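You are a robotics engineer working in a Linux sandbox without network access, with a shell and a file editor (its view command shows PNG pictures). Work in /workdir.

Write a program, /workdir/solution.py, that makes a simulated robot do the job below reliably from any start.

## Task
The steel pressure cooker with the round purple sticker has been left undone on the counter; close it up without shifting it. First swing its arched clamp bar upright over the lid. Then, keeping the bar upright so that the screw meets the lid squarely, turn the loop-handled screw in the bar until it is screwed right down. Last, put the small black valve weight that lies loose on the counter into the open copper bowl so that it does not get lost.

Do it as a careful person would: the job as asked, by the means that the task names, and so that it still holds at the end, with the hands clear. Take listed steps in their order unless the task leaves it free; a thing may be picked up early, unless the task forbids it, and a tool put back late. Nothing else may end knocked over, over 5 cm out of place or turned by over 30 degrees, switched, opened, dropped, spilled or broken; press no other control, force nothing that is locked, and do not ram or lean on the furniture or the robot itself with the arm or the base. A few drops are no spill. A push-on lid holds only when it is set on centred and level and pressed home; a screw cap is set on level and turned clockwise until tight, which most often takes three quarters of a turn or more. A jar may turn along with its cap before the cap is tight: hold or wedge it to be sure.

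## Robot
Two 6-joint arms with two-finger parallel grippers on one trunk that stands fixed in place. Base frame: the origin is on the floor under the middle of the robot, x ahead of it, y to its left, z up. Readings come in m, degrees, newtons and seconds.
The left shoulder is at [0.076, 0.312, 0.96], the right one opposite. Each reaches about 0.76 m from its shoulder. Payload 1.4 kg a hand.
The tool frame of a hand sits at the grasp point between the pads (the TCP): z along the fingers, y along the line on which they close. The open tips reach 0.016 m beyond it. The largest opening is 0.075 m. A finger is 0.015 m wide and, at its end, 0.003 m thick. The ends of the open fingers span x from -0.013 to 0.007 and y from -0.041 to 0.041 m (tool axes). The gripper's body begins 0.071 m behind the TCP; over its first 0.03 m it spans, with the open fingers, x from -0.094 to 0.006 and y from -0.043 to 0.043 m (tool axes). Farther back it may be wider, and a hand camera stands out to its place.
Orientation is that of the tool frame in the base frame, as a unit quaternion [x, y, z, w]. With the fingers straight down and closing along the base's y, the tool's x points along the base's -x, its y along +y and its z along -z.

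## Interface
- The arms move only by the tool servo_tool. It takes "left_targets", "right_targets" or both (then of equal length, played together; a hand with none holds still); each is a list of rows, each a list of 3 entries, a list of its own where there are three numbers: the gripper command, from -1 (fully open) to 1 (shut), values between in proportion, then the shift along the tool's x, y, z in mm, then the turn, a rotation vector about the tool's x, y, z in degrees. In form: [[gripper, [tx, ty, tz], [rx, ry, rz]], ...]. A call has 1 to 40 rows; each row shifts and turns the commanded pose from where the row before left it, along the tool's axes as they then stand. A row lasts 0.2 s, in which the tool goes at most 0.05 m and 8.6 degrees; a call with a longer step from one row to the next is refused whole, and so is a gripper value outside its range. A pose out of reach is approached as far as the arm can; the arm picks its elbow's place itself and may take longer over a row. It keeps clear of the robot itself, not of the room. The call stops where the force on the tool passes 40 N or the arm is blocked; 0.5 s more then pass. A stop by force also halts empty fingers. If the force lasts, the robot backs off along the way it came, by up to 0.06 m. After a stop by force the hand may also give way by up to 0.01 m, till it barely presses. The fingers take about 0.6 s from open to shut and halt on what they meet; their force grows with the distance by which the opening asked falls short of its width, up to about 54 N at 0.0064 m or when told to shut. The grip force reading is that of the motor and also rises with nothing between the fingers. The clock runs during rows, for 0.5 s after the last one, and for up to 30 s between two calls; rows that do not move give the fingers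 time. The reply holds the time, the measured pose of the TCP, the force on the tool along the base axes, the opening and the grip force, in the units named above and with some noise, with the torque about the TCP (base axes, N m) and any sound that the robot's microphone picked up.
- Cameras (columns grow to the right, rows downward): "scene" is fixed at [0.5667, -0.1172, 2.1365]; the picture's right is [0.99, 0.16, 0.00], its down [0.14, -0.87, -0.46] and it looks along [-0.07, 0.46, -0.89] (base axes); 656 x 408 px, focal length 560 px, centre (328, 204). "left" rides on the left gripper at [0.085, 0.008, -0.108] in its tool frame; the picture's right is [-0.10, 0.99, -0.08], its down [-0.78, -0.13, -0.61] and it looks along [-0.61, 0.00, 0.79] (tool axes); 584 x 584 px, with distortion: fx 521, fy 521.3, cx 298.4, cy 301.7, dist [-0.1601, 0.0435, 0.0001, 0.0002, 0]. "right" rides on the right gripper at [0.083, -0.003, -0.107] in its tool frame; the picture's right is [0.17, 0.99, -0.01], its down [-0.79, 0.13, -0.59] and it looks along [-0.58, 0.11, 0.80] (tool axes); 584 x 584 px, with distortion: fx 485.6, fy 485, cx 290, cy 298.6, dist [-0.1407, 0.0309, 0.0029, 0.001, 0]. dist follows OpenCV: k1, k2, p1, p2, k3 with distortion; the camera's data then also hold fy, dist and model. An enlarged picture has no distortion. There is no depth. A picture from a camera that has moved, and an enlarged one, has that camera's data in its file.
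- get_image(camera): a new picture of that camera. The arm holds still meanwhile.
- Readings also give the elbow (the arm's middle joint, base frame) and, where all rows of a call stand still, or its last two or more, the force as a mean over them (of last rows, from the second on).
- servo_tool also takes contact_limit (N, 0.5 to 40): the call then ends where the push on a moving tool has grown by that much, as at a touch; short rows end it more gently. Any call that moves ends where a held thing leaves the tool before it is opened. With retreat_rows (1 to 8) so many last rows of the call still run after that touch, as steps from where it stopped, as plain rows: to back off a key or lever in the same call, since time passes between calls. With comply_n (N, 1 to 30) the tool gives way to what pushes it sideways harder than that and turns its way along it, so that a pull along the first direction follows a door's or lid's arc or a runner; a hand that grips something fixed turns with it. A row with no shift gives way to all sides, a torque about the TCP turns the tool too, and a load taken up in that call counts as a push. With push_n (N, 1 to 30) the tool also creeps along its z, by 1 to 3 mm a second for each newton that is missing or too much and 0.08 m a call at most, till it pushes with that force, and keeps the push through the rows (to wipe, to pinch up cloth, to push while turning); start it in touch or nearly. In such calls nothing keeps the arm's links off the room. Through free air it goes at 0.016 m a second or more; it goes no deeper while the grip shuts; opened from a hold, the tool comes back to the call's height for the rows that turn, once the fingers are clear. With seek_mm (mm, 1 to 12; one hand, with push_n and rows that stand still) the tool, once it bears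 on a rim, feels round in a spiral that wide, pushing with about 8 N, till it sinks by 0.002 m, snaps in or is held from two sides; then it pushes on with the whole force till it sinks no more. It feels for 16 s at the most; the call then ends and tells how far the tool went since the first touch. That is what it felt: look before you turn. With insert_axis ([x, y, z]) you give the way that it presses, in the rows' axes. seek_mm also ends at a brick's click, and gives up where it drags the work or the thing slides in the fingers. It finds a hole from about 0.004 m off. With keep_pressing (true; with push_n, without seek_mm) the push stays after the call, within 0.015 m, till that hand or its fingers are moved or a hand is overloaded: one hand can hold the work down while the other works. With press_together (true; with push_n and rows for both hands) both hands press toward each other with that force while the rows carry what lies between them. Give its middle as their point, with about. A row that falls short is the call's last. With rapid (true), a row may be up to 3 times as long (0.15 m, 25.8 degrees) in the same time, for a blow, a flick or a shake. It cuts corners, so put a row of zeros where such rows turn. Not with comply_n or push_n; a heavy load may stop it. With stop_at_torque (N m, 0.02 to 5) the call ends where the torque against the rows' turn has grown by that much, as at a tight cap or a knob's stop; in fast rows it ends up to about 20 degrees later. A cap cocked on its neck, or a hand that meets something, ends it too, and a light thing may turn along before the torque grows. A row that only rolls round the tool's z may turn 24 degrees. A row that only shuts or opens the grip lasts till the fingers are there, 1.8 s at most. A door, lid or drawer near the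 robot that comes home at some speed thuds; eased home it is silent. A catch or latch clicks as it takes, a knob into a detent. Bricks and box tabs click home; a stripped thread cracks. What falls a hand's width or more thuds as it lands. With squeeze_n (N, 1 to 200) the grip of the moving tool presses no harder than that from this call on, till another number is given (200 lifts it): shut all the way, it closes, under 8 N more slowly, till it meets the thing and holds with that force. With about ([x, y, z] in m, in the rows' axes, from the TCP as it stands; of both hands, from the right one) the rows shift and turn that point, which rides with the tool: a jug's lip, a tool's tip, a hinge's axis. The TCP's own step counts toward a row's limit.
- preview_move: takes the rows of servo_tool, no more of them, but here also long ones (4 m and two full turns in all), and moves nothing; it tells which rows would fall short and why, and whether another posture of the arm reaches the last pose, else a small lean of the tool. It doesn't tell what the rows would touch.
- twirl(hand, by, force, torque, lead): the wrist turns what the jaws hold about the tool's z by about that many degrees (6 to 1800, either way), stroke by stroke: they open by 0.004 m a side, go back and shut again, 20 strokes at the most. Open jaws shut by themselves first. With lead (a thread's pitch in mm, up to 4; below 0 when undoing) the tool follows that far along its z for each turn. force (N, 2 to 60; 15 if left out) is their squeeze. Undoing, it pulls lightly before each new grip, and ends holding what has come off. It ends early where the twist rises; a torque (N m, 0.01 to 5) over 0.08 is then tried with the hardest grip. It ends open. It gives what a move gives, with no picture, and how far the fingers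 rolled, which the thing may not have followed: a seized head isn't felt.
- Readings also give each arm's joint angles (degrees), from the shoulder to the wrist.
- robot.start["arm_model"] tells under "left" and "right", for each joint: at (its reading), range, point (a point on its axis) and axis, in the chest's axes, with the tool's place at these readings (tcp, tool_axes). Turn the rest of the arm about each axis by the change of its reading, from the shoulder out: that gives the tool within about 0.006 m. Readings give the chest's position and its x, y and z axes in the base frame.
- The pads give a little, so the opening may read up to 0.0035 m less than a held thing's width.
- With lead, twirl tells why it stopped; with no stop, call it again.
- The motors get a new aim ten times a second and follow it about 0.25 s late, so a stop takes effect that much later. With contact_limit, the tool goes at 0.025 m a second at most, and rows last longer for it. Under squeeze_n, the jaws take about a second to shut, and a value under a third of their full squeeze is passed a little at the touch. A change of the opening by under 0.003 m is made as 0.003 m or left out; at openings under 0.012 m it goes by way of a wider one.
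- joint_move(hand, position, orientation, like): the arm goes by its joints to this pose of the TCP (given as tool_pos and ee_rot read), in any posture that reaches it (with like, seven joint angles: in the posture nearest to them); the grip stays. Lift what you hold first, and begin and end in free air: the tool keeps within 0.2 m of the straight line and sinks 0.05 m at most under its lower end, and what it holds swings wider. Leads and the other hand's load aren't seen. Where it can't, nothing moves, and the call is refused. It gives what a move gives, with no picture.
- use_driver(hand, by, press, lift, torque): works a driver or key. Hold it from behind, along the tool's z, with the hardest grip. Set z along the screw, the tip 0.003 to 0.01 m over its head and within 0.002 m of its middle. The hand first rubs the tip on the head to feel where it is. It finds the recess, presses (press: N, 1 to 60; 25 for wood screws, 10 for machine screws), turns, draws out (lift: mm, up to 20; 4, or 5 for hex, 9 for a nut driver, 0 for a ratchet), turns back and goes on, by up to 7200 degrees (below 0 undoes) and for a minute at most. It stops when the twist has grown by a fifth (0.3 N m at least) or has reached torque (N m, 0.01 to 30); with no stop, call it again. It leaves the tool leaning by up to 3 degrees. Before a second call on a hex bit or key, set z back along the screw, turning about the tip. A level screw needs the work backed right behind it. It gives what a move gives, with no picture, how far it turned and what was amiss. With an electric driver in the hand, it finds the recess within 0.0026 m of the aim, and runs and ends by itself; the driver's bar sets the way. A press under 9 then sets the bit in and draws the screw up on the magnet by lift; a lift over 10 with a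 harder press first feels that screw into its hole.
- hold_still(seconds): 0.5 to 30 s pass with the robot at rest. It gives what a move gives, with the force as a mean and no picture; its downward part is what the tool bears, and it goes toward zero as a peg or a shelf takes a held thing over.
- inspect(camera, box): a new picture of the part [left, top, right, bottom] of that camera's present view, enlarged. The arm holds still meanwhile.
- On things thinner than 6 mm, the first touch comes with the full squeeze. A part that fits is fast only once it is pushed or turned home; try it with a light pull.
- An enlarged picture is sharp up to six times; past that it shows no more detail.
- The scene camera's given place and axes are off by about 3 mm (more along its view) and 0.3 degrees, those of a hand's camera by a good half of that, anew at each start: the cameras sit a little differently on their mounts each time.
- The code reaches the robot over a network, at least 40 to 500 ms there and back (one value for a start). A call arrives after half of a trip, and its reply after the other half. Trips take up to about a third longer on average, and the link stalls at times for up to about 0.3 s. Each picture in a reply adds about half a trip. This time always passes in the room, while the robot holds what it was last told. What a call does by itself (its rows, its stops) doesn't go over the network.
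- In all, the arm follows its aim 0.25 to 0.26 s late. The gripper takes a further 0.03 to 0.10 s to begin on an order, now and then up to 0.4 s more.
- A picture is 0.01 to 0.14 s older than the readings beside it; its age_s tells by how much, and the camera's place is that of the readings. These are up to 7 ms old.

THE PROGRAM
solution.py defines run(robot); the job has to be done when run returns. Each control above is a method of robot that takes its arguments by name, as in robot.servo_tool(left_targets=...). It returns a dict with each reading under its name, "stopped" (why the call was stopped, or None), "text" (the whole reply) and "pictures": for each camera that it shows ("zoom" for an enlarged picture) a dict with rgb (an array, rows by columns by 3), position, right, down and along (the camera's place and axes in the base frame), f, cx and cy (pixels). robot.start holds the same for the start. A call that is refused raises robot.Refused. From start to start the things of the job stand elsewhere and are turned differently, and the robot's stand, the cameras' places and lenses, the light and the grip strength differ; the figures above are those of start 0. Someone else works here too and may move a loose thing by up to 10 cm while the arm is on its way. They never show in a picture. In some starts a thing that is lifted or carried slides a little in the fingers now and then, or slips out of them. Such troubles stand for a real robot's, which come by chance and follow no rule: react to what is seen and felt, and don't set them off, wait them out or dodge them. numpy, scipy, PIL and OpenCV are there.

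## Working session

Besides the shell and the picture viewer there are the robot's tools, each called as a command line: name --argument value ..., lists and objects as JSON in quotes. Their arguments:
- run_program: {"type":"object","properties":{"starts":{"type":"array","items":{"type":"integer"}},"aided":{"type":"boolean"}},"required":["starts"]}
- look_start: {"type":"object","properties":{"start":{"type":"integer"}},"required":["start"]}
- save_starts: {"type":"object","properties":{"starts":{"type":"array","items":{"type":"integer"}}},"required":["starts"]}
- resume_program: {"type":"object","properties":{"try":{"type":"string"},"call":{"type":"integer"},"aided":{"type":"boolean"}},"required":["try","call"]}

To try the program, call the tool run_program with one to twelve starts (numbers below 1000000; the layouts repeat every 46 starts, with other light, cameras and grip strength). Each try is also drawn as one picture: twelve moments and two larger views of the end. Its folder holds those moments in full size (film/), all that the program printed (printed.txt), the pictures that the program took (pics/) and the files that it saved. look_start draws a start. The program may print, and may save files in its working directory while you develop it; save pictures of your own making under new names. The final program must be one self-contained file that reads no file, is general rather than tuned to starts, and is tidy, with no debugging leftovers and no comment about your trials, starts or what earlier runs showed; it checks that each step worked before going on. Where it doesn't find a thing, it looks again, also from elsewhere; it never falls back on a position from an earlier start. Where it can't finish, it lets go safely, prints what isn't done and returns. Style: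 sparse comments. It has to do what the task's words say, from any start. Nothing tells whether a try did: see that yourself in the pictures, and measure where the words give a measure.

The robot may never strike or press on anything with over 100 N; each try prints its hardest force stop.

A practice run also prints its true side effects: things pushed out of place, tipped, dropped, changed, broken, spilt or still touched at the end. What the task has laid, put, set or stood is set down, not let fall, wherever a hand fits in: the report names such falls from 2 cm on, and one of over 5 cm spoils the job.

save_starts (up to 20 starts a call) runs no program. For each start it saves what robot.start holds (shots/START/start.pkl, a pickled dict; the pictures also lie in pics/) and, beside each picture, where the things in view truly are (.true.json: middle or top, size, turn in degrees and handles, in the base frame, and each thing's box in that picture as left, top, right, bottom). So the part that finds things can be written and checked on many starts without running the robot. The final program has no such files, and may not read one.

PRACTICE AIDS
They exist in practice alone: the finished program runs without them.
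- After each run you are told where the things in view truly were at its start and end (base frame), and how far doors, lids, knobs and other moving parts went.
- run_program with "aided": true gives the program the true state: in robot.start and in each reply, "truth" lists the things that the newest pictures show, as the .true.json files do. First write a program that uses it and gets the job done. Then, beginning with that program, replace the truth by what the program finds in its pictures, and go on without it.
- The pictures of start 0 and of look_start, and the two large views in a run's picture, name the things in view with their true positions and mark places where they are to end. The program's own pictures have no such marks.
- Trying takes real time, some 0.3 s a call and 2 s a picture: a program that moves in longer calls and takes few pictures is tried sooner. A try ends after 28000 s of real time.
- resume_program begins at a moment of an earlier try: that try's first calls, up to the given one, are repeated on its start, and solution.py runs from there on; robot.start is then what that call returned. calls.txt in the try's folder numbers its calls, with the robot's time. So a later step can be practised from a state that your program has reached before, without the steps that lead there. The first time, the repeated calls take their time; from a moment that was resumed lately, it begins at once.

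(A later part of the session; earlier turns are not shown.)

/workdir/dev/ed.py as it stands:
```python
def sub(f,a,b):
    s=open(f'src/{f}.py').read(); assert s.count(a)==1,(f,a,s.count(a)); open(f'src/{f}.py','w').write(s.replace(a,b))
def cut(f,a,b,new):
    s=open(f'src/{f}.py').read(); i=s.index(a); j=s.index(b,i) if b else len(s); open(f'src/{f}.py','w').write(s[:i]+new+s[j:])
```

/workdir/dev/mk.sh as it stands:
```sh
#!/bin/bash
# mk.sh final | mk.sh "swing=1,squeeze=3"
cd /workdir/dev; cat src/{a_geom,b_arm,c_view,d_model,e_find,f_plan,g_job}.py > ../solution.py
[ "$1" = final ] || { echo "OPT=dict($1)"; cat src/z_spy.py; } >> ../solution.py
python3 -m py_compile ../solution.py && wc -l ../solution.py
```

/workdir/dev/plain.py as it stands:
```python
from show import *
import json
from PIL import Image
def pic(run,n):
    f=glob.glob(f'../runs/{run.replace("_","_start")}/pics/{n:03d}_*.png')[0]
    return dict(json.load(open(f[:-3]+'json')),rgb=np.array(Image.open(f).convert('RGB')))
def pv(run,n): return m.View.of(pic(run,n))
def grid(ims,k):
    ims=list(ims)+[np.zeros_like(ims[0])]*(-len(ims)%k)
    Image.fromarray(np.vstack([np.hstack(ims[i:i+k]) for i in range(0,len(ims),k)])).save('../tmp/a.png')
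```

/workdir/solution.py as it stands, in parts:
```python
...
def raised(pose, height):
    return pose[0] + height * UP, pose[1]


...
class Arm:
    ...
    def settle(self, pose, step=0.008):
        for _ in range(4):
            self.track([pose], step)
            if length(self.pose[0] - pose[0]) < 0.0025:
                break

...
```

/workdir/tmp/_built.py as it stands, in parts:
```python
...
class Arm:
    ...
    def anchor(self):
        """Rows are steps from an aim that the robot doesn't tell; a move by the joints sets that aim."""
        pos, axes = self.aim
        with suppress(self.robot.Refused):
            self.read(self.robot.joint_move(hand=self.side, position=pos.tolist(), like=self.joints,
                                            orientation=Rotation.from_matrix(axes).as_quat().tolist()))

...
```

View /workdir/tmp/a.png

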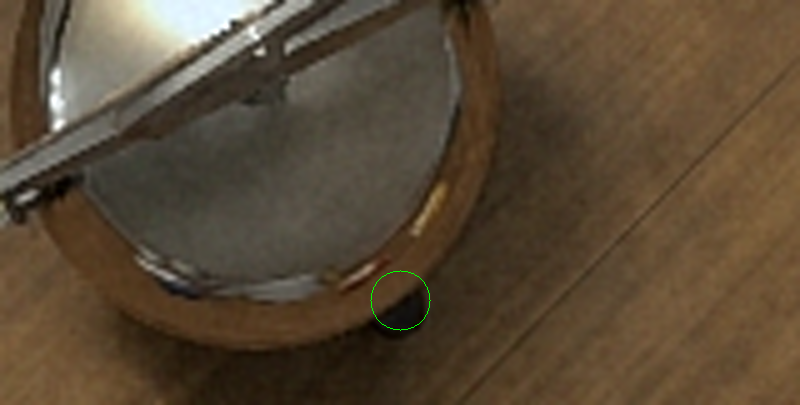

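View /workdir/runs/037_start1060/film.png

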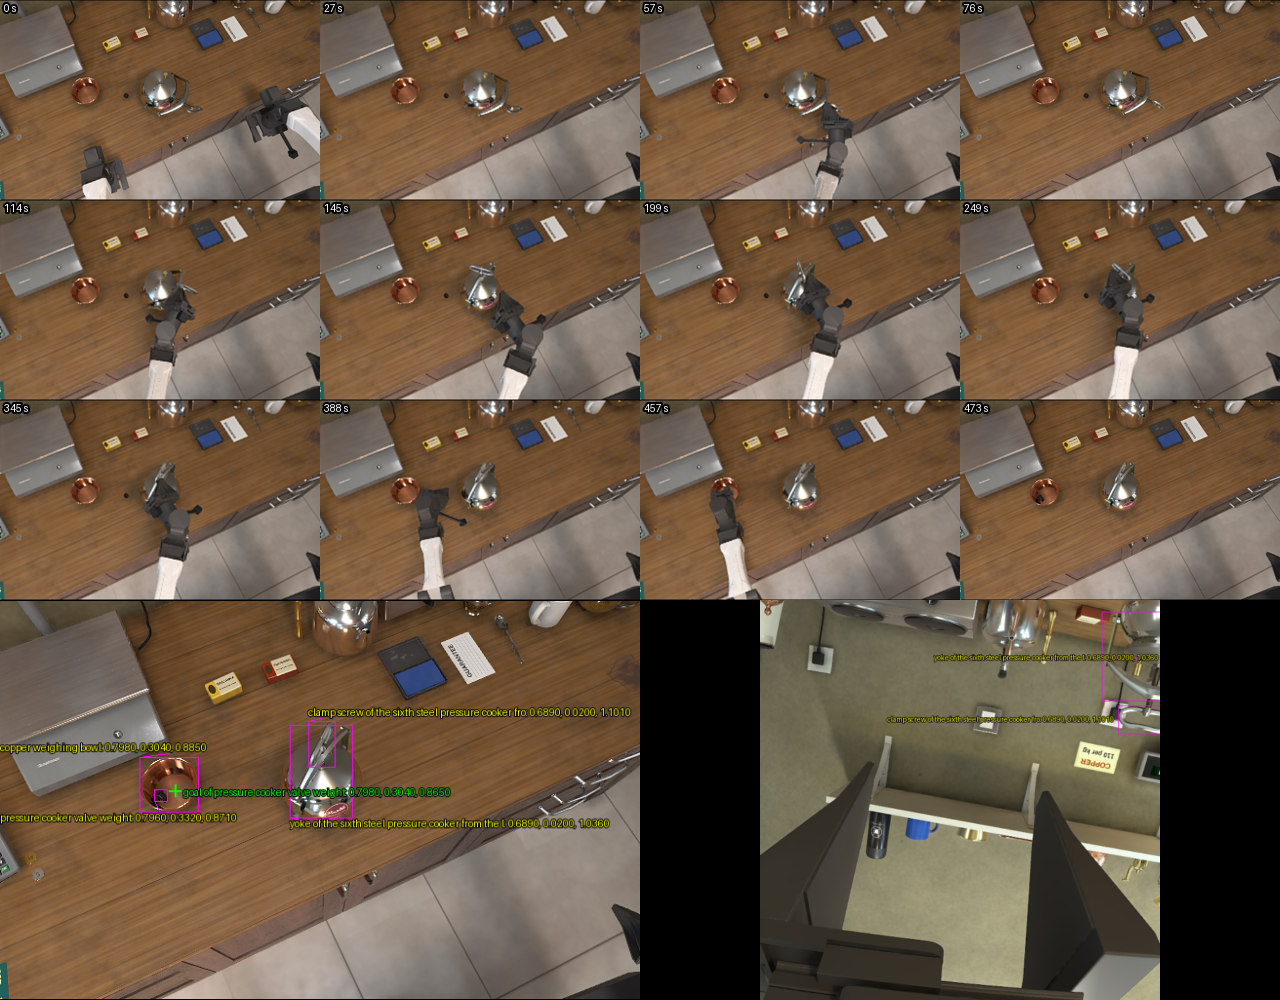

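run_program --starts '[1069,1070,1071,1072,1073,1074,1075,1076,1077,1078,1079,1080]'

```text
start 1069: the program ran to its end; ended at 344 s after 227 calls; force stops 0; side effects: none; picture: runs/038_start1069/film.png
truly, at the start (base frame, m): yoke of the sixth steel pressure cooker from the l middle [0.502, 0.433, 1.084], turned to 70.0 degrees (shut 0.0, open 70.0); clamp screw of the sixth steel pressure cooker fro middle [0.507, 0.353, 1.113], turned to 1023.1 degrees (shut 0.0, open 1080.0); pressure cooker valve weight middle [0.333, 0.55, 0.964], turned -159.0 degrees; copper weighing bowl middle [0.41, 0.752, 0.98], turned -14.0 degrees; clamp spindle of the sixth steel pressure cooker f middle [0.504, 0.404, 1.094], slid to 0.015 (shut 0.0, open 0.017); steel pressure cooker middle [0.495, 0.522, 1.028], turned 4.0 degrees; pressure cooker lid middle [0.495, 0.522, 1.123], turned 4.0 degrees
truly, at the end (base frame, m): yoke of the sixth steel pressure cooker from the l middle [0.495, 0.521, 1.147], turned to 0.0 degrees (shut 0.0, open 70.0); clamp screw of the sixth steel pressure cooker fro middle [0.495, 0.521, 1.217], turned to -0.0 degrees (shut 0.0, open 1080.0); pressure cooker valve weight middle [0.408, 0.753, 0.966], turned -148.0 degrees; copper weighing bowl middle [0.409, 0.75, 0.98], turned -14.0 degrees; pressure cooker lid middle [0.495, 0.521, 1.123], turned 5.0 degrees; steel pressure cooker middle [0.495, 0.521, 1.028], turned 5.0 degrees
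truly, parts that move: yoke of the sixth steel pressure cooker from the l turns from 0 (shut) to 70 (open) degrees: 70 at the start, -0 to 70 on the way, 0 at the end; clamp screw of the sixth steel pressure cooker fro turns from 0 (shut) to 1080 (open) degrees: 1023.1 at the start, -0 to 1023.1 on the way, -0 at the end; clamp spindle of the sixth steel pressure cooker f slides from 0 (shut) to 17 (open) mm: 15 at the start, -0 to 15 on the way, -0 at the end; shop scale tare button slides from 0 (shut) to 2 (open) mm: -0 at the start, -0 to -0 on the way, -0 at the end; left stock cupboard door turns from 0 (shut) to 108 (open) degrees: 0 at the start, 0 to 0 on the way, 0 at the end
Done: the cooker is closed and the valve weight is in the bowl.

start 1070: the program ran to its end; ended at 341 s after 211 calls; force stops 0; side effects: pressure cooker valve weight was let fall 3 cm into its place; picture: runs/038_start1070/film.png
truly, at the start (base frame, m): yoke of the sixth steel pressure cooker from the l middle [0.648, -0.064, 0.96], turned to 70.0 degrees (shut 0.0, open 70.0); clamp screw of the sixth steel pressure cooker fro middle [0.595, -0.111, 0.986], turned to 1023.1 degrees (shut 0.0, open 1080.0); pressure cooker valve weight middle [0.611, 0.133, 0.854], turned 17.0 degrees; copper weighing bowl middle [0.809, 0.255, 0.869], turned -155.0 degrees; clamp spindle of the sixth steel pressure cooker f middle [0.629, -0.081, 0.969], slid to 0.0132 (shut 0.0, open 0.015); steel pressure cooker middle [0.707, -0.012, 0.911], turned -49.0 degrees; pressure cooker lid middle [0.707, -0.012, 0.994], turned -49.0 degrees; right stock cupboard door middle [0.569, -0.247, 0.483], turned to 0.0 degrees (shut 0.0, open 108.0)
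truly, at the end (base frame, m): yoke of the sixth steel pressure cooker from the l middle [0.706, -0.014, 1.015], turned to 0.0 degrees (shut 0.0, open 70.0); clamp screw of the sixth steel pressure cooker fro middle [0.706, -0.014, 1.078], turned to 0.0 degrees (shut 0.0, open 1080.0); pressure cooker valve weight middle [0.836, 0.247, 0.856], turned -93.0 degrees; copper weighing bowl middle [0.808, 0.257, 0.869], turned -157.0 degrees
truly, parts that move: yoke of the sixth steel pressure cooker from the l turns from 0 (shut) to 70 (open) degrees: 70 at the start, -0 to 70 on the way, 0 at the end; clamp screw of the sixth steel pressure cooker fro turns from 0 (shut) to 1080 (open) degrees: 1023.1 at the start, -0 to 1023.1 on the way, 0 at the end; clamp spindle of the sixth steel pressure cooker f slides from 0 (shut) to 15 (open) mm: 13.2 at the start, 0 to 13.2 on the way, -0 at the end; right stock cupboard door turns from 0 (shut) to 108 (open) degrees: 0 at the start, 0 to 0 on the way, 0 at the end; shop scale tare button slides from 0 (shut) to 2 (open) mm: -0 at the start, -0 to -0 on the way, -0 at the end; left stock cupboard door turns from 0 (shut) to 108 (open) degrees: 0 at the start, 0 to 0 on the way, 0 at the end; card reader enter key slides from 0 (shut) to 2 (open) mm: -0 at the start, -0 to -0 on the way, -0 at the end; card reader five key slides from 0 (shut) to 2 (open) mm: -0 at the start, -0 to -0 on the way, -0 at the end
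Done: the cooker is closed and the valve weight is in the bowl.

start 1071: the program ran to its end; ended at 400 s after 269 calls; force stops 0; side effects: pressure cooker valve weight was let fall 3 cm into its place; picture: runs/038_start1071/film.png
truly, at the start (base frame, m): yoke of the sixth steel pressure cooker from the l middle [0.617, 0.003, 1.076], turned to 70.0 degrees (shut 0.0, open 70.0); clamp screw of the sixth steel pressure cooker fro middle [0.544, 0.04, 1.106], turned to 1023.1 degrees (shut 0.0, open 1080.0); pressure cooker valve weight middle [0.675, 0.193, 0.955], turned 34.0 degrees; copper weighing bowl middle [0.766, 0.351, 0.972], turned -43.0 degrees; right stock cupboard door middle [0.557, -0.304, 0.532], turned to 0.0 degrees (shut 0.0, open 108.0); steel pressure cooker middle [0.697, -0.037, 1.02], turned -117.0 degrees; clamp spindle of the sixth steel pressure cooker f middle [0.591, 0.016, 1.087], slid to 0.0151 (shut 0.0, open 0.018); left stock cupboard door middle [0.509, 0.17, 0.532], turned to 0.0 degrees (shut 0.0, open 108.0)
truly, at the end (base frame, m): yoke of the sixth steel pressure cooker from the l middle [0.697, -0.037, 1.139], turned to 0.0 degrees (shut 0.0, open 70.0); clamp screw of the sixth steel pressure cooker fro middle [0.697, -0.037, 1.21], turned to -0.0 degrees (shut 0.0, open 1080.0); pressure cooker valve weight middle [0.789, 0.343, 0.957], turned 59.0 degrees; copper weighing bowl middle [0.765, 0.351, 0.972], turned -43.0 degrees
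truly, parts that move: yoke of the sixth steel pressure cooker from the l turns from 0 (shut) to 70 (open) degrees: 70 at the start, -0 to 70 on the way, 0 at the end; clamp screw of the sixth steel pressure cooker fro turns from 0 (shut) to 1080 (open) degrees: 1023.1 at the start, -0 to 1026.7 on the way, -0 at the end; right stock cupboard door turns from 0 (shut) to 108 (open) degrees: 0 at the start, 0 to 0 on the way, 0 at the end; clamp spindle of the sixth steel pressure cooker f slides from 0 (shut) to 18 (open) mm: 15.1 at the start, -0 to 15.1 on the way, -0 at the end; left stock cupboard door turns from 0 (shut) to 108 (open) degrees: 0 at the start, 0 to 0 on the way, 0 at the end; counter kettle bail turns from 0 (shut) to 70 (open) degrees: -0 at the start, -0 to -0 on the way, -0 at the end; shop scale tare button slides from 0 (shut) to 2 (open) mm: -0 at the start, -0 to -0 on the way, -0 at the end; card reader enter key slides from 0 (shut) to 2 (open) mm: -0 at the start, -0 to -0 on the way, -0 at the end
Trouble: the weight is not where it was
Done: the cooker is closed and the valve weight is in the bowl.

start 1072: the program ran to its end; ended at 347 s after 239 calls; force stops 0; side effects: none; picture: runs/038_start1072/film.png
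truly, at the start (base frame, m): yoke of the sixth steel pressure cooker from the l middle [0.613, 0.019, 0.955], turned to 70.0 degrees (shut 0.0, open 70.0); clamp screw of the sixth steel pressure cooker fro middle [0.543, 0.034, 0.981], turned to 1023.1 degrees (shut 0.0, open 1080.0); pressure cooker valve weight middle [0.556, 0.141, 0.848], turned -124.0 degrees; copper weighing bowl middle [0.792, 0.186, 0.862], turned -56.0 degrees; clamp spindle of the sixth steel pressure cooker f middle [0.588, 0.024, 0.964], slid to 0.0133 (shut 0.0, open 0.015); steel pressure cooker middle [0.691, 0.001, 0.905], turned -102.0 degrees; pressure cooker lid middle [0.691, 0.001, 0.989], turned -102.0 degrees; right stock cupboard door middle [0.543, -0.236, 0.473], turned to 0.0 degrees (shut 0.0, open 108.0); ink pad middle [0.861, -0.332, 0.846], turned -91.0 degrees
truly, at the end (base frame, m): yoke of the sixth steel pressure cooker from the l middle [0.694, 0.002, 1.01], turned to 0.0 degrees (shut 0.0, open 70.0); clamp screw of the sixth steel pressure cooker fro middle [0.694, 0.002, 1.073], turned to 0.0 degrees (shut 0.0, open 1080.0); pressure cooker valve weight middle [0.805, 0.208, 0.85], turned -14.0 degrees; copper weighing bowl middle [0.791, 0.187, 0.862], turned -56.0 degrees
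truly, parts that move: yoke of the sixth steel pressure cooker from the l turns from 0 (shut) to 70 (open) degrees: 70 at the start, 0 to 70 on the way, 0 at the end; clamp screw of the sixth steel pressure cooker fro turns from 0 (shut) to 1080 (open) degrees: 1023.1 at the start, -0 to 1023.1 on the way, 0 at the end; clamp spindle of the sixth steel pressure cooker f slides from 0 (shut) to 15 (open) mm: 13.3 at the start, -0 to 13.3 on the way, -0 at the end; right stock cupboard door turns from 0 (shut) to 108 (open) degrees: 0 at the start, 0 to 0 on the way, 0 at the end; counter kettle bail turns from 0 (shut) to 70 (open) degrees: 0 at the start, 0 to 0 on the way, 0 at the end; shop scale tare button slides from 0 (shut) to 2 (open) mm: -0 at the start, -0 to -0 on the way, -0 at the end; left stock cupboard door turns from 0 (shut) to 108 (open) degrees: 0 at the start, 0 to 0 on the way, 0 at the end
Done: the cooker is closed and the valve weight is in the bowl.

start 1073: the program ran to its end; ended at 375 s after 239 calls; force stops 0; side effects: none; picture: runs/038_start1073/film.png
truly, at the start (base frame, m): yoke of the sixth steel pressure cooker from the l middle [0.665, 0.251, 1.107], turned to 70.0 degrees (shut 0.0, open 70.0); clamp screw of the sixth steel pressure cooker fro middle [0.62, 0.183, 1.137], turned to 1023.1 degrees (shut 0.0, open 1080.0); pressure cooker valve weight middle [0.506, 0.424, 0.985], turned 149.0 degrees; copper weighing bowl middle [0.643, 0.548, 1.001], turned 156.0 degrees; left stock cupboard door middle [0.439, 0.35, 0.557], turned to 0.0 degrees (shut 0.0, open 108.0); clamp spindle of the sixth steel pressure cooker f middle [0.649, 0.227, 1.117], slid to 0.0152 (shut 0.0, open 0.018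)
truly, at the end (base frame, m): yoke of the sixth steel pressure cooker from the l middle [0.714, 0.326, 1.171], turned to 0.0 degrees (shut 0.0, open 70.0); clamp screw of the sixth steel pressure cooker fro middle [0.714, 0.326, 1.242], turned to 0.6 degrees (shut 0.0, open 1080.0); pressure cooker valve weight middle [0.673, 0.57, 0.988], turned 116.0 degrees; copper weighing bowl middle [0.643, 0.548, 1.001], turned 156.0 degrees
truly, parts that move: yoke of the sixth steel pressure cooker from the l turns from 0 (shut) to 70 (open) degrees: 70 at the start, -0 to 70 on the way, 0 at the end; clamp screw of the sixth steel pressure cooker fro turns from 0 (shut) to 1080 (open) degrees: 1023.1 at the start, 0.6 to 1023.1 on the way, 0.6 at the end; left stock cupboard door turns from 0 (shut) to 108 (open) degrees: 0 at the start, 0 to 0 on the way, 0 at the end; clamp spindle of the sixth steel pressure cooker f slides from 0 (shut) to 18 (open) mm: 15.2 at the start, 0 to 15.2 on the way, 0 at the end
Done: the cooker is closed and the valve weight is in the bowl.

start 1074: the program ran to its end; ended at 379 s after 247 calls; force stops 0; side effects: pressure cooker valve weight was let fall 3 cm into its place; picture: runs/038_start1074/film.png
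truly, at the start (base frame, m): yoke of the sixth steel pressure cooker from the l middle [0.532, -0.193, 1.096], turned to 70.0 degrees (shut 0.0, open 70.0); clamp screw of the sixth steel pressure cooker fro middle [0.45, -0.191, 1.126], turned to 1023.1 degrees (shut 0.0, open 1080.0); pressure cooker valve weight middle [0.53, 0.103, 0.974], turned -110.0 degrees; copper weighing bowl middle [0.786, 0.104, 0.99], turned -45.0 degrees; clamp spindle of the sixth steel pressure cooker f middle [0.503, -0.192, 1.107], slid to 0.0153 (shut 0.0, open 0.018); gift card middle [0.595, 0.589, 0.964], turned -17.0 degrees
truly, at the end (base frame, m): yoke of the sixth steel pressure cooker from the l middle [0.625, -0.194, 1.161], turned to 0.0 degrees (shut 0.0, open 70.0); clamp screw of the sixth steel pressure cooker fro middle [0.625, -0.194, 1.233], turned to 0.0 degrees (shut 0.0, open 1080.0); pressure cooker valve weight middle [0.795, 0.1, 0.976], turned -113.0 degrees; copper weighing bowl middle [0.784, 0.104, 0.99], turned -44.0 degrees; pressure cooker lid middle [0.625, -0.194, 1.136], turned -93.0 degrees; clamp spindle of the sixth steel pressure cooker f middle [0.625, -0.194, 1.176], slid to -0.0 (shut 0.0, open 0.018); steel pressure cooker middle [0.625, -0.194, 1.039], turned -92.0 degrees
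truly, parts that move: yoke of the sixth steel pressure cooker from the l turns from 0 (shut) to 70 (open) degrees: 70 at the start, -0 to 70 on the way, 0 at the end; clamp screw of the sixth steel pressure cooker fro turns from 0 (shut) to 1080 (open) degrees: 1023.1 at the start, -0 to 1023.1 on the way, 0 at the end; clamp spindle of the sixth steel pressure cooker f slides from 0 (shut) to 18 (open) mm: 15.3 at the start, -0 to 15.3 on the way, -0 at the end; shop scale tare button slides from 0 (shut) to 2 (open) mm: -0 at the start, -0 to -0 on the way, -0 at the end; card reader enter key slides from 0 (shut) to 2 (open) mm: -0 at the start, -0 to -0 on the way, -0 at the end; card reader five key slides from 0 (shut) to 2 (open) mm: -0 at the start, -0 to -0 on the way, -0 at the end; card reader cancel key slides from 0 (shut) to 2 (open) mm: -0 at the start, -0 to -0 on the way, -0 at the end
Done: the cooker is closed and the valve weight is in the bowl.

start 1075: the program ran to its end; ended at 400 s after 243 calls; force stops 0; side effects: none; picture: runs/038_start1075/film.png
truly, at the start (base frame, m): yoke of the sixth steel pressure cooker from the l middle [0.597, -0.068, 0.954], turned to 70.0 degrees (shut 0.0, open 70.0); clamp screw of the sixth steel pressure cooker fro middle [0.528, -0.049, 0.98], turned to 1023.1 degrees (shut 0.0, open 1080.0); pressure cooker valve weight middle [0.693, 0.063, 0.848], turned -151.0 degrees; copper weighing bowl middle [0.803, 0.155, 0.862], turned -43.0 degrees; clamp spindle of the sixth steel pressure cooker f middle [0.572, -0.061, 0.963], slid to 0.0133 (shut 0.0, open 0.015); steel pressure cooker middle [0.673, -0.088, 0.904], turned -105.0 degrees; pressure cooker lid middle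 [0.673, -0.088, 0.988], turned -105.0 degrees; gift card middle [0.62, 0.601, 0.839], turned -13.0 degrees; coin middle [0.78, 0.465, 0.84], turned -93.0 degrees; right stock cupboard door middle [0.518, -0.296, 0.475], turned to 0.0 degrees (shut 0.0, open 108.0); ink pad middle [0.83, -0.405, 0.846], turned -93.0 degrees
truly, at the end (base frame, m): yoke of the sixth steel pressure cooker from the l middle [0.68, -0.082, 1.01], turned to 0.0 degrees (shut 0.0, open 70.0); clamp screw of the sixth steel pressure cooker fro middle [0.68, -0.082, 1.072], turned to 0.0 degrees (shut 0.0, open 1080.0); pressure cooker valve weight middle [0.828, 0.147, 0.849], turned 65.0 degrees; copper weighing bowl middle [0.803, 0.156, 0.862], turned -43.0 degrees
truly, parts that move: yoke of the sixth steel pressure cooker from the l turns from 0 (shut) to 70 (open) degrees: 70 at the start, -0 to 70 on the way, 0 at the end; clamp screw of the sixth steel pressure cooker fro turns from 0 (shut) to 1080 (open) degrees: 1023.1 at the start, -0 to 1023.1 on the way, 0 at the end; clamp spindle of the sixth steel pressure cooker f slides from 0 (shut) to 15 (open) mm: 13.3 at the start, -0 to 13.3 on the way, -0 at the end; right stock cupboard door turns from 0 (shut) to 108 (open) degrees: 0 at the start, 0 to 0 on the way, 0 at the end; counter kettle bail turns from 0 (shut) to 70 (open) degrees: -0 at the start, -0 to -0 on the way, -0 at the end; shop scale tare button slides from 0 (shut) to 2 (open) mm: -0 at the start, -0 to -0 on the way, -0 at the end; left stock cupboard door turns from 0 (shut) to 108 (open) degrees: 0 at the start, 0 to 0 on the way, 0 at the end
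Done: the cooker is closed and the valve weight is in the bowl.

start 1076: the program ran to its end; ended at 430 s after 242 calls; force stops 0; side effects: none; picture: runs/038_start1076/film.png
truly, at the start (base frame, m): yoke of the sixth steel pressure cooker from the l middle [0.58, -0.083, 0.958], turned to 70.0 degrees (shut 0.0, open 70.0); clamp screw of the sixth steel pressure cooker fro middle [0.521, -0.124, 0.985], turned to 1023.1 degrees (shut 0.0, open 1080.0); pressure cooker valve weight middle [0.605, 0.178, 0.851], turned -61.0 degrees; copper weighing bowl middle [0.764, 0.245, 0.866], turned -144.0 degrees; clamp spindle of the sixth steel pressure cooker f middle [0.56, -0.098, 0.968], slid to 0.0134 (shut 0.0, open 0.016); steel pressure cooker middle [0.646, -0.038, 0.908], turned -55.0 degrees; coin middle [0.682, 0.526, 0.844], turned -86.0 degrees; pressure cooker lid middle [0.646, -0.038, 0.993], turned -55.0 degrees; coin middle [0.719, 0.533, 0.844], turned -86.0 degrees; right stock cupboard door middle [0.524, -0.268, 0.476], turned to 0.0 degrees (shut 0.0, open 108.0); ink pad middle [0.85, -0.334, 0.85], turned -86.0 degrees; left stock cupboard door middle [0.492, 0.152, 0.476], turned to 0.0 degrees (shut 0.0, open 108.0)
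truly, at the end (base frame, m): yoke of the sixth steel pressure cooker from the l middle [0.644, -0.041, 1.014], turned to 0.0 degrees (shut 0.0, open 70.0); clamp screw of the sixth steel pressure cooker fro middle [0.644, -0.041, 1.077], turned to 0.0 degrees (shut 0.0, open 1080.0); pressure cooker valve weight middle [0.778, 0.25, 0.853], turned -63.0 degrees; copper weighing bowl middle [0.763, 0.246, 0.866], turned -144.0 degrees
truly, parts that move: yoke of the sixth steel pressure cooker from the l turns from 0 (shut) to 70 (open) degrees: 70 at the start, -0 to 70 on the way, 0 at the end; clamp screw of the sixth steel pressure cooker fro turns from 0 (shut) to 1080 (open) degrees: 1023.1 at the start, -0 to 1023.1 on the way, 0 at the end; clamp spindle of the sixth steel pressure cooker f slides from 0 (shut) to 16 (open) mm: 13.4 at the start, -0 to 13.4 on the way, -0 at the end; right stock cupboard door turns from 0 (shut) to 108 (open) degrees: 0 at the start, 0 to 0 on the way, 0 at the end; left stock cupboard door turns from 0 (shut) to 108 (open) degrees: 0 at the start, 0 to 0 on the way, 0 at the end; shop scale tare button slides from 0 (shut) to 2 (open) mm: -0 at the start, -0 to -0 on the way, -0 at the end
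Trouble: stopped in row 5 (left hand): the held thing left the tool; the commanded pose is now the measured one
Done: the cooker is closed and the valve weight is in the bowl.

start 1077: the program ran to its end; ended at 452 s after 269 calls; force stops 0; side effects: pressure cooker valve weight was let fall 3 cm into its place; picture: runs/038_start1077/film.png
truly, at the start (base frame, m): yoke of the sixth steel pressure cooker from the l middle [0.595, -0.06, 1.059], turned to 70.0 degrees (shut 0.0, open 70.0); clamp screw of the sixth steel pressure cooker fro middle [0.517, -0.063, 1.088], turned to 1023.1 degrees (shut 0.0, open 1080.0); pressure cooker valve weight middle [0.753, 0.107, 0.943], turned 4.0 degrees; copper weighing bowl middle [0.778, 0.231, 0.958], turned -132.0 degrees; clamp spindle of the sixth steel pressure cooker f middle [0.567, -0.061, 1.07], slid to 0.0146 (shut 0.0, open 0.017); right stock cupboard door middle [0.54, -0.315, 0.533], turned to 0.0 degrees (shut 0.0, open 108.0); gift card middle [0.506, 0.676, 0.933], turned -5.0 degrees; left stock cupboard door middle [0.5, 0.144, 0.533], turned to 0.0 degrees (shut 0.0, open 108.0)
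truly, at the end (base frame, m): yoke of the sixth steel pressure cooker from the l middle [0.69, -0.053, 1.121], turned to 0.0 degrees (shut 0.0, open 70.0); clamp screw of the sixth steel pressure cooker fro middle [0.69, -0.052, 1.189], turned to -0.0 degrees (shut 0.0, open 1080.0); pressure cooker valve weight middle [0.803, 0.254, 0.945], turned -122.0 degrees; copper weighing bowl middle [0.777, 0.231, 0.959], turned -133.0 degrees
truly, parts that move: yoke of the sixth steel pressure cooker from the l turns from 0 (shut) to 70 (open) degrees: 70 at the start, -0 to 70 on the way, 0 at the end; clamp screw of the sixth steel pressure cooker fro turns from 0 (shut) to 1080 (open) degrees: 1023.1 at the start, -0 to 1023.1 on the way, -0 at the end; clamp spindle of the sixth steel pressure cooker f slides from 0 (shut) to 17 (open) mm: 14.6 at the start, 0 to 14.6 on the way, -0 at the end; right stock cupboard door turns from 0 (shut) to 108 (open) degrees: 0 at the start, 0 to 0 on the way, 0 at the end; left stock cupboard door turns from 0 (shut) to 108 (open) degrees: 0 at the start, 0 to 0 on the way, 0 at the end; shop scale tare button slides from 0 (shut) to 2 (open) mm: -0 at the start, -0 to -0 on the way, -0 at the end; card reader enter key slides from 0 (shut) to 2 (open) mm: -0 at the start, -0 to -0 on the way, -0 at the end; card reader five key slides from 0 (shut) to 2 (open) mm: -0 at the start, -0 to -0 on the way, -0 at the end
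Done: the cooker is closed and the valve weight is in the bowl.

start 1078: the program ran to its end; ended at 402 s after 275 calls; force stops 0; side effects: pressure cooker valve weight was let fall 3 cm into its place; picture: runs/038_start1078/film.png
truly, at the start (base frame, m): yoke of the sixth steel pressure cooker from the l middle [0.479, 0.237, 1.096], turned to 70.0 degrees (shut 0.0, open 70.0); clamp screw of the sixth steel pressure cooker fro middle [0.422, 0.179, 1.126], turned to 1023.1 degrees (shut 0.0, open 1080.0); pressure cooker valve weight middle [0.52, 0.438, 0.974], turned 50.0 degrees; copper weighing bowl middle [0.729, 0.436, 0.99], turned 21.0 degrees; clamp spindle of the sixth steel pressure cooker f middle [0.459, 0.217, 1.106], slid to 0.0152 (shut 0.0, open 0.018); steel pressure cooker middle [0.544, 0.302, 1.039], turned -45.0 degrees; pressure cooker lid middle [0.544, 0.302, 1.135], turned -45.0 degrees
truly, at the end (base frame, m): yoke of the sixth steel pressure cooker from the l middle [0.541, 0.301, 1.16], turned to 0.0 degrees (shut 0.0, open 70.0); clamp screw of the sixth steel pressure cooker fro middle [0.541, 0.301, 1.232], turned to -0.0 degrees (shut 0.0, open 1080.0); pressure cooker valve weight middle [0.743, 0.411, 0.976], turned 106.0 degrees; copper weighing bowl middle [0.728, 0.436, 0.99], turned 22.0 degrees; pressure cooker lid middle [0.543, 0.302, 1.135], turned -45.0 degrees; steel pressure cooker middle [0.541, 0.3, 1.039], turned -45.0 degrees
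truly, parts that move: yoke of the sixth steel pressure cooker from the l turns from 0 (shut) to 70 (open) degrees: 70 at the start, -0 to 70 on the way, 0 at the end; clamp screw of the sixth steel pressure cooker fro turns from 0 (shut) to 1080 (open) degrees: 1023.1 at the start, -0 to 1023.1 on the way, -0 at the end; clamp spindle of the sixth steel pressure cooker f slides from 0 (shut) to 18 (open) mm: 15.2 at the start, 0 to 15.2 on the way, -0 at the end; shop scale tare button slides from 0 (shut) to 2 (open) mm: -0 at the start, -0 to -0 on the way, -0 at the end
Trouble: stopped in row 4 (left hand): the held thing left the tool; the commanded pose is now the measured one
Trouble: the weight is not where it was
Done: the cooker is closed and the valve weight is in the bowl.

start 1079: the program ran to its end; ended at 405 s after 235 calls; force stops 0; side effects: none; picture: runs/038_start1079/film.png
truly, at the start (base frame, m): yoke of the sixth steel pressure cooker from the l middle [0.609, -0.028, 0.981], turned to 70.0 degrees (shut 0.0, open 70.0); clamp screw of the sixth steel pressure cooker fro middle [0.536, -0.025, 1.008], turned to 1023.1 degrees (shut 0.0, open 1080.0); pressure cooker valve weight middle [0.598, 0.139, 0.872], turned -141.0 degrees; copper weighing bowl middle [0.792, 0.221, 0.887], turned 17.0 degrees; clamp spindle of the sixth steel pressure cooker f middle [0.583, -0.027, 0.991], slid to 0.0137 (shut 0.0, open 0.016); steel pressure cooker middle [0.691, -0.032, 0.93], turned -93.0 degrees; pressure cooker lid middle [0.691, -0.032, 1.016], turned -93.0 degrees; right stock cupboard door middle [0.543, -0.266, 0.488], turned to 0.0 degrees (shut 0.0, open 108.0)
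truly, at the end (base frame, m): yoke of the sixth steel pressure cooker from the l middle [0.696, -0.031, 1.038], turned to 0.0 degrees (shut 0.0, open 70.0); clamp screw of the sixth steel pressure cooker fro middle [0.696, -0.031, 1.103], turned to 0.0 degrees (shut 0.0, open 1080.0); pressure cooker valve weight middle [0.818, 0.225, 0.874], turned -62.0 degrees; copper weighing bowl middle [0.79, 0.223, 0.887], turned 17.0 degrees
truly, parts that move: yoke of the sixth steel pressure cooker from the l turns from 0 (shut) to 70 (open) degrees: 70 at the start, -0 to 70 on the way, 0 at the end; clamp screw of the sixth steel pressure cooker fro turns from 0 (shut) to 1080 (open) degrees: 1023.1 at the start, -0 to 1023.6 on the way, 0 at the end; clamp spindle of the sixth steel pressure cooker f slides from 0 (shut) to 16 (open) mm: 13.7 at the start, -0 to 13.7 on the way, -0 at the end; right stock cupboard door turns from 0 (shut) to 108 (open) degrees: 0 at the start, 0 to 0 on the way, 0 at the end; shop scale tare button slides from 0 (shut) to 2 (open) mm: -0 at the start, -0 to -0 on the way, -0 at the end; card reader enter key slides from 0 (shut) to 2 (open) mm: -0 at the start, -0 to -0 on the way, -0 at the end; card reader five key slides from 0 (shut) to 2 (open) mm: -0 at the start, -0 to -0 on the way, -0 at the end; card reader cancel key slides from 0 (shut) to 2 (open) mm: -0 at the start, -0 to -0 on the way, -0 at the end
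Done: the cooker is closed and the valve weight is in the bowl.

start 1080: the program ran to its end; ended at 416 s after 255 calls; force stops 0; side effects: cooker c weight was dropped, not set down; pressure cooker valve weight was let fall 6 cm into its place; picture: runs/038_start1080/film.png
truly, at the start (base frame, m): yoke of the sixth steel pressure cooker from the l middle [0.52, -0.2, 1.099], turned to 70.0 degrees (shut 0.0, open 70.0); clamp screw of the sixth steel pressure cooker fro middle [0.444, -0.17, 1.129], turned to 1023.1 degrees (shut 0.0, open 1080.0); pressure cooker valve weight middle [0.656, -0.041, 0.976], turned -24.0 degrees; copper weighing bowl middle [0.669, 0.109, 0.993], turned -160.0 degrees; gift card middle [0.431, 0.531, 0.966], turned -6.0 degrees; coin middle [0.636, 0.401, 0.967], turned -86.0 degrees; clamp spindle of the sixth steel pressure cooker f middle [0.493, -0.189, 1.109], slid to 0.0153 (shut 0.0, open 0.018); card reader enter key middle [0.663, 0.456, 0.992], slid to -0.0 (shut 0.0, open 0.002); coin middle [0.678, 0.41, 0.967], turned -86.0 degrees; card reader cancel key middle [0.655, 0.49, 0.992], slid to -0.0 (shut 0.0, open 0.002); top left unit drawer middle [0.588, 0.554, 0.835], slid to 0.0 (shut 0.0, open 0.512); card reader five key middle [0.693, 0.481, 0.999], slid to -0.0 (shut 0.0, open 0.002); steel pressure cooker middle [0.606, -0.234, 1.041], turned -112.0 degrees; pressure cooker lid middle [0.606, -0.234, 1.138], turned -112.0 degrees
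truly, at the end (base frame, m): yoke of the sixth steel pressure cooker from the l middle [0.607, -0.233, 1.163], turned to 0.0 degrees (shut 0.0, open 70.0); clamp screw of the sixth steel pressure cooker fro middle [0.607, -0.233, 1.235], turned to 0.5 degrees (shut 0.0, open 1080.0); pressure cooker valve weight middle [0.693, 0.094, 0.977], turned 108.0 degrees; copper weighing bowl middle [0.67, 0.109, 0.993], turned -160.0 degrees; clamp spindle of the sixth steel pressure cooker f middle [0.607, -0.233, 1.178], slid to 0.0 (shut 0.0, open 0.018); pressure cooker lid middle [0.607, -0.233, 1.138], turned -113.0 degrees; steel pressure cooker middle [0.607, -0.233, 1.041], turned -113.0 degrees; gift card middle [0.431, 0.531, 0.966], turned -6.0 degrees; coin middle [0.636, 0.401, 0.967], turned -86.0 degrees
truly, parts that move: yoke of the sixth steel pressure cooker from the l turns from 0 (shut) to 70 (open) degrees: 70 at the start, -0 to 70 on the way, 0 at the end; clamp screw of the sixth steel pressure cooker fro turns from 0 (shut) to 1080 (open) degrees: 1023.1 at the start, 0.5 to 1023.1 on the way, 0.5 at the end; clamp spindle of the sixth steel pressure cooker f slides from 0 (shut) to 18 (open) mm: 15.3 at the start, 0 to 15.3 on the way, 0 at the end; card reader enter key slides from 0 (shut) to 2 (open) mm: -0 at the start, -0 to -0 on the way, -0 at the end; card reader cancel key slides from 0 (shut) to 2 (open) mm: -0 at the start, -0 to -0 on the way, -0 at the end; top left unit drawer slides from 0 (shut) to 512 (open) mm: 0 at the start, 0 to 0 on the way, 0 at the end; card reader five key slides from 0 (shut) to 2 (open) mm: -0 at the start, -0 to -0 on the way, -0 at the end; shop scale tare button slides from 0 (shut) to 2 (open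) mm: -0 at the start, -0 to -0 on the way, -0 at the end
Trouble: stopped in row 5 (left hand): the held thing left the tool; the commanded pose is now the measured one
Done: the cooker is closed and the valve weight is in the bowl.
```

```bash
cd /workdir; tail -75 runs/038_start1080/calls.txt | awk '{printf "%s:%s:%s ", $1,$2,substr($4,1,3)}'; echo; ls runs/038_start1080/pics | grep png | tail -32 | tr '\n' ' '; cd dev; cat > t77.py <<'E'
from plain import *
import os
run=sys.argv[1]; k=int(sys.argv[2])
d=f'../runs/{run.replace("_","_start")}/pics'
fs=sorted(f for f in os.listdir(d) if f.endswith('left.png'))[-k:]
ims=[]
for f in fs:
    p=pic(run,int(f[:3])); im=cv2.resize(p['rgb'],(400,400),interpolation=cv2.INTER_AREA); cv2.putText(im,f,(2,14),0,.5,(255,255,0)); ims.append(im); print(f,p['position'])
grid(ims,4)
E
python3 t77.py 038_1080 8
```

```text
181:291.7:get 182:294.9:ser 183:296.0:ser 184:297.3:ser 185:298.6:ser 186:299.9:ser 187:301.2:ser 188:302.4:ser 189:303.5:ser 190:304.6:ser 191:304.8:ins 192:306.1:get 193:308.6:ser 194:308.8:ins 195:310.1:get 196:312.4:ser 197:312.6:ins 198:314.1:get 199:317.0:ser 200:317.3:ins 201:318.7:get 202:321.3:ser 203:322.9:ser 204:324.2:ser 205:324.4:ins 206:325.7:get 207:332.8:ser 208:333.7:joi 209:333.9:get 210:335.0:ins 211:335.4:ins 212:335.8:get 213:336.6:ins 214:345.5:ser 215:351.3:ser 216:351.5:get 217:354.3:ser 218:355.2:ser 219:356.1:ser 220:357.1:ser 221:357.3:get 222:359.7:ser 223:359.9:get 224:362.1:ser 225:363.0:ser 226:364.4:ser 227:365.9:ser 228:367.4:ser 229:368.8:ser 230:370.5:ser 231:376.2:ser 232:377.2:joi 233:377.4:get 234:378.5:ins 235:378.9:ins 236:379.2:get 237:380.1:ins 238:387.3:ser 239:392.2:ser 240:392.5:get 241:395.3:ser 242:396.2:ser 243:396.4:get 244:398.5:ser 245:398.7:get 246:400.7:ser 247:402.8:ser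 248:404.5:ser 249:407.3:ser 250:413.0:ser 251:413.9:joi 252:414.1:get 253:415.1:ins 254:415.4:ins 255:415.8:ins 
211_zoom.png 212_right.png 223_zoom.png 224_right.png 226_zoom.png 227_right.png 230_zoom.png 231_right.png 233_zoom.png 234_right.png 238_zoom.png 239_right.png 243_scene.png 244_zoom.png 245_zoom.png 246_scene.png 247_zoom.png 250_left.png 256_left.png 258_left.png 269_scene.png 270_zoom.png 271_zoom.png 272_scene.png 273_zoom.png 276_left.png 279_left.png 281_left.png 289_scene.png 290_zoom.png 291_zoom.png 292_zoom.png 000_left.png [0.5341, -0.089, 2.1399]
250_left.png [0.5855, 0.1087, 1.1158]
256_left.png [0.6163, 0.0901, 1.0851]
258_left.png [0.6411, 0.0769, 1.0714]
276_left.png [0.442, 0.0859, 1.0464]
279_left.png [0.4667, 0.0823, 1.014]
281_left.png [0.4844, 0.0735, 0.999]
```

View /workdir/tmp/a.png

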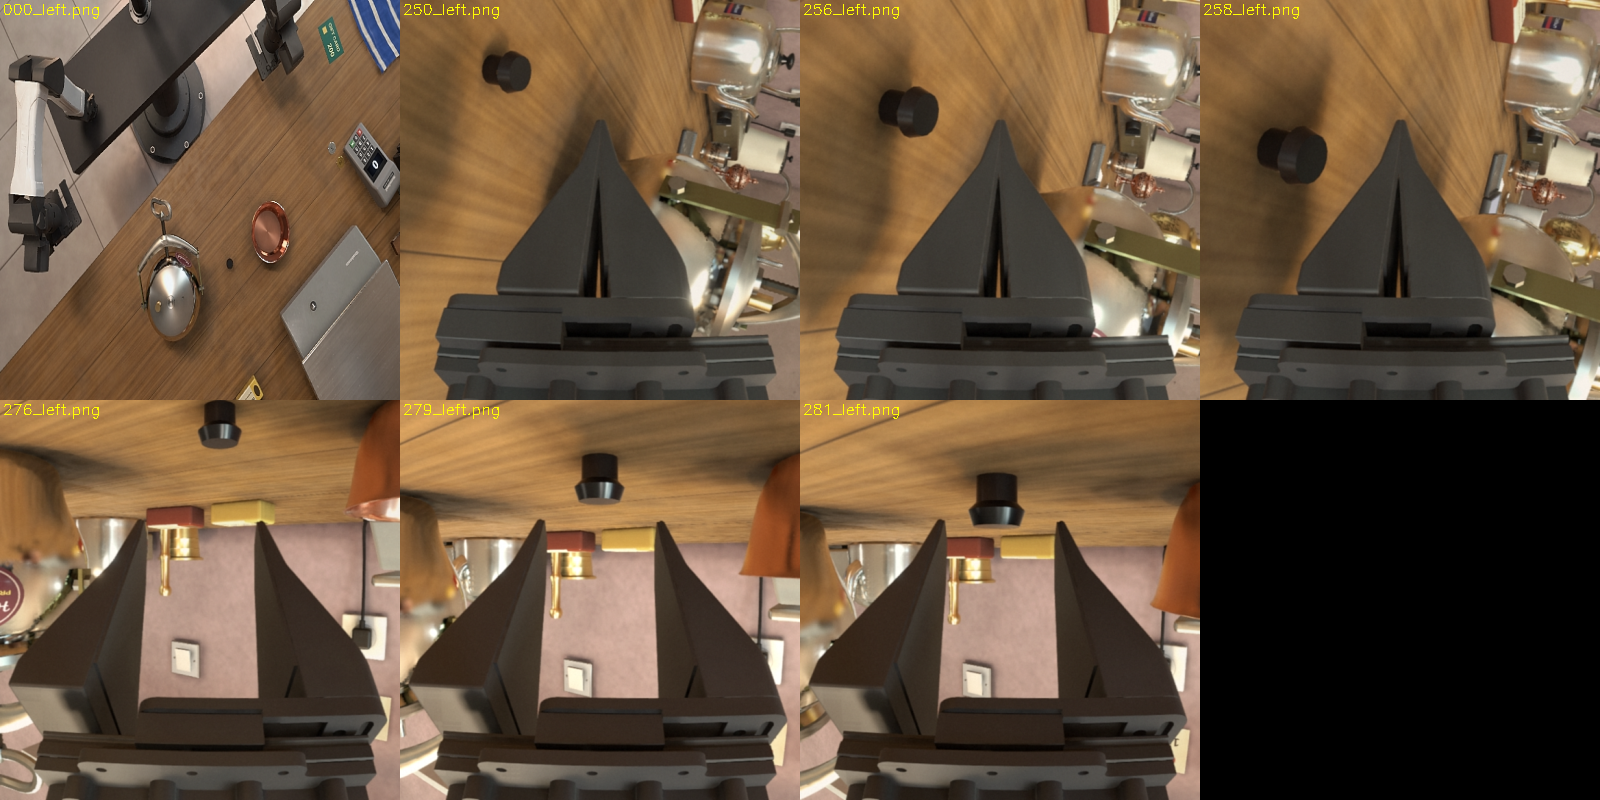

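```bash
cd /workdir/dev; python3 - <<'E'
from ed import sub
sub('g_job','''        self.evidence, self.lifted, self.lay_still = Counter(), False, False
''','''        self.evidence = Counter()
        self.lay_still = self.lifted = self.set_down = False
''')
sub('g_job','''        arm.settle(raised(pose, -0.004), 0.005)
''','''        arm.settle(raised(pose, -0.004), 0.005)
        self.set_down = arm.holding
''')
sub('g_job','''    else:
        print("Done: the''','''    elif not job.set_down:
        print("Not done as asked: the cooker is closed, but the valve weight slipped and fell into the bowl.")
    else:
        print("Done: the''')
E
./mk.sh final; awk 'length>120' ../solution.py | wc -l; diff ../tmp/solution_037.py ../solution.py; cp ../solution.py ../tmp/solution_039.py
cd ..; for r in 038_start1076 038_start1078; do echo $r; awk '$4=="joint_move"{printf "%s:%ss ",$1,$2}' runs/$r/calls.txt; echo; done
```

```text
1525 ../solution.py
0
1126c1126,1127
<         self.evidence, self.lifted, self.lay_still = Counter(), False, False
---
>         self.evidence = Counter()
>         self.lay_still = self.lifted = self.set_down = False
1453a1455
>         self.set_down = arm.holding
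1518a1521,1522
>     elif not job.set_down:
>         print("Not done as asked: the cooker is closed, but the valve weight slipped and fell into the bowl.")
038_start1076
4:26.6s 6:32.5s 33:83.1s 210:369.2s 238:427.3s 
038_start1078
4:25.7s 6:30.4s 36:75.9s 226:323.2s 240:347.4s 271:400.5s 
```

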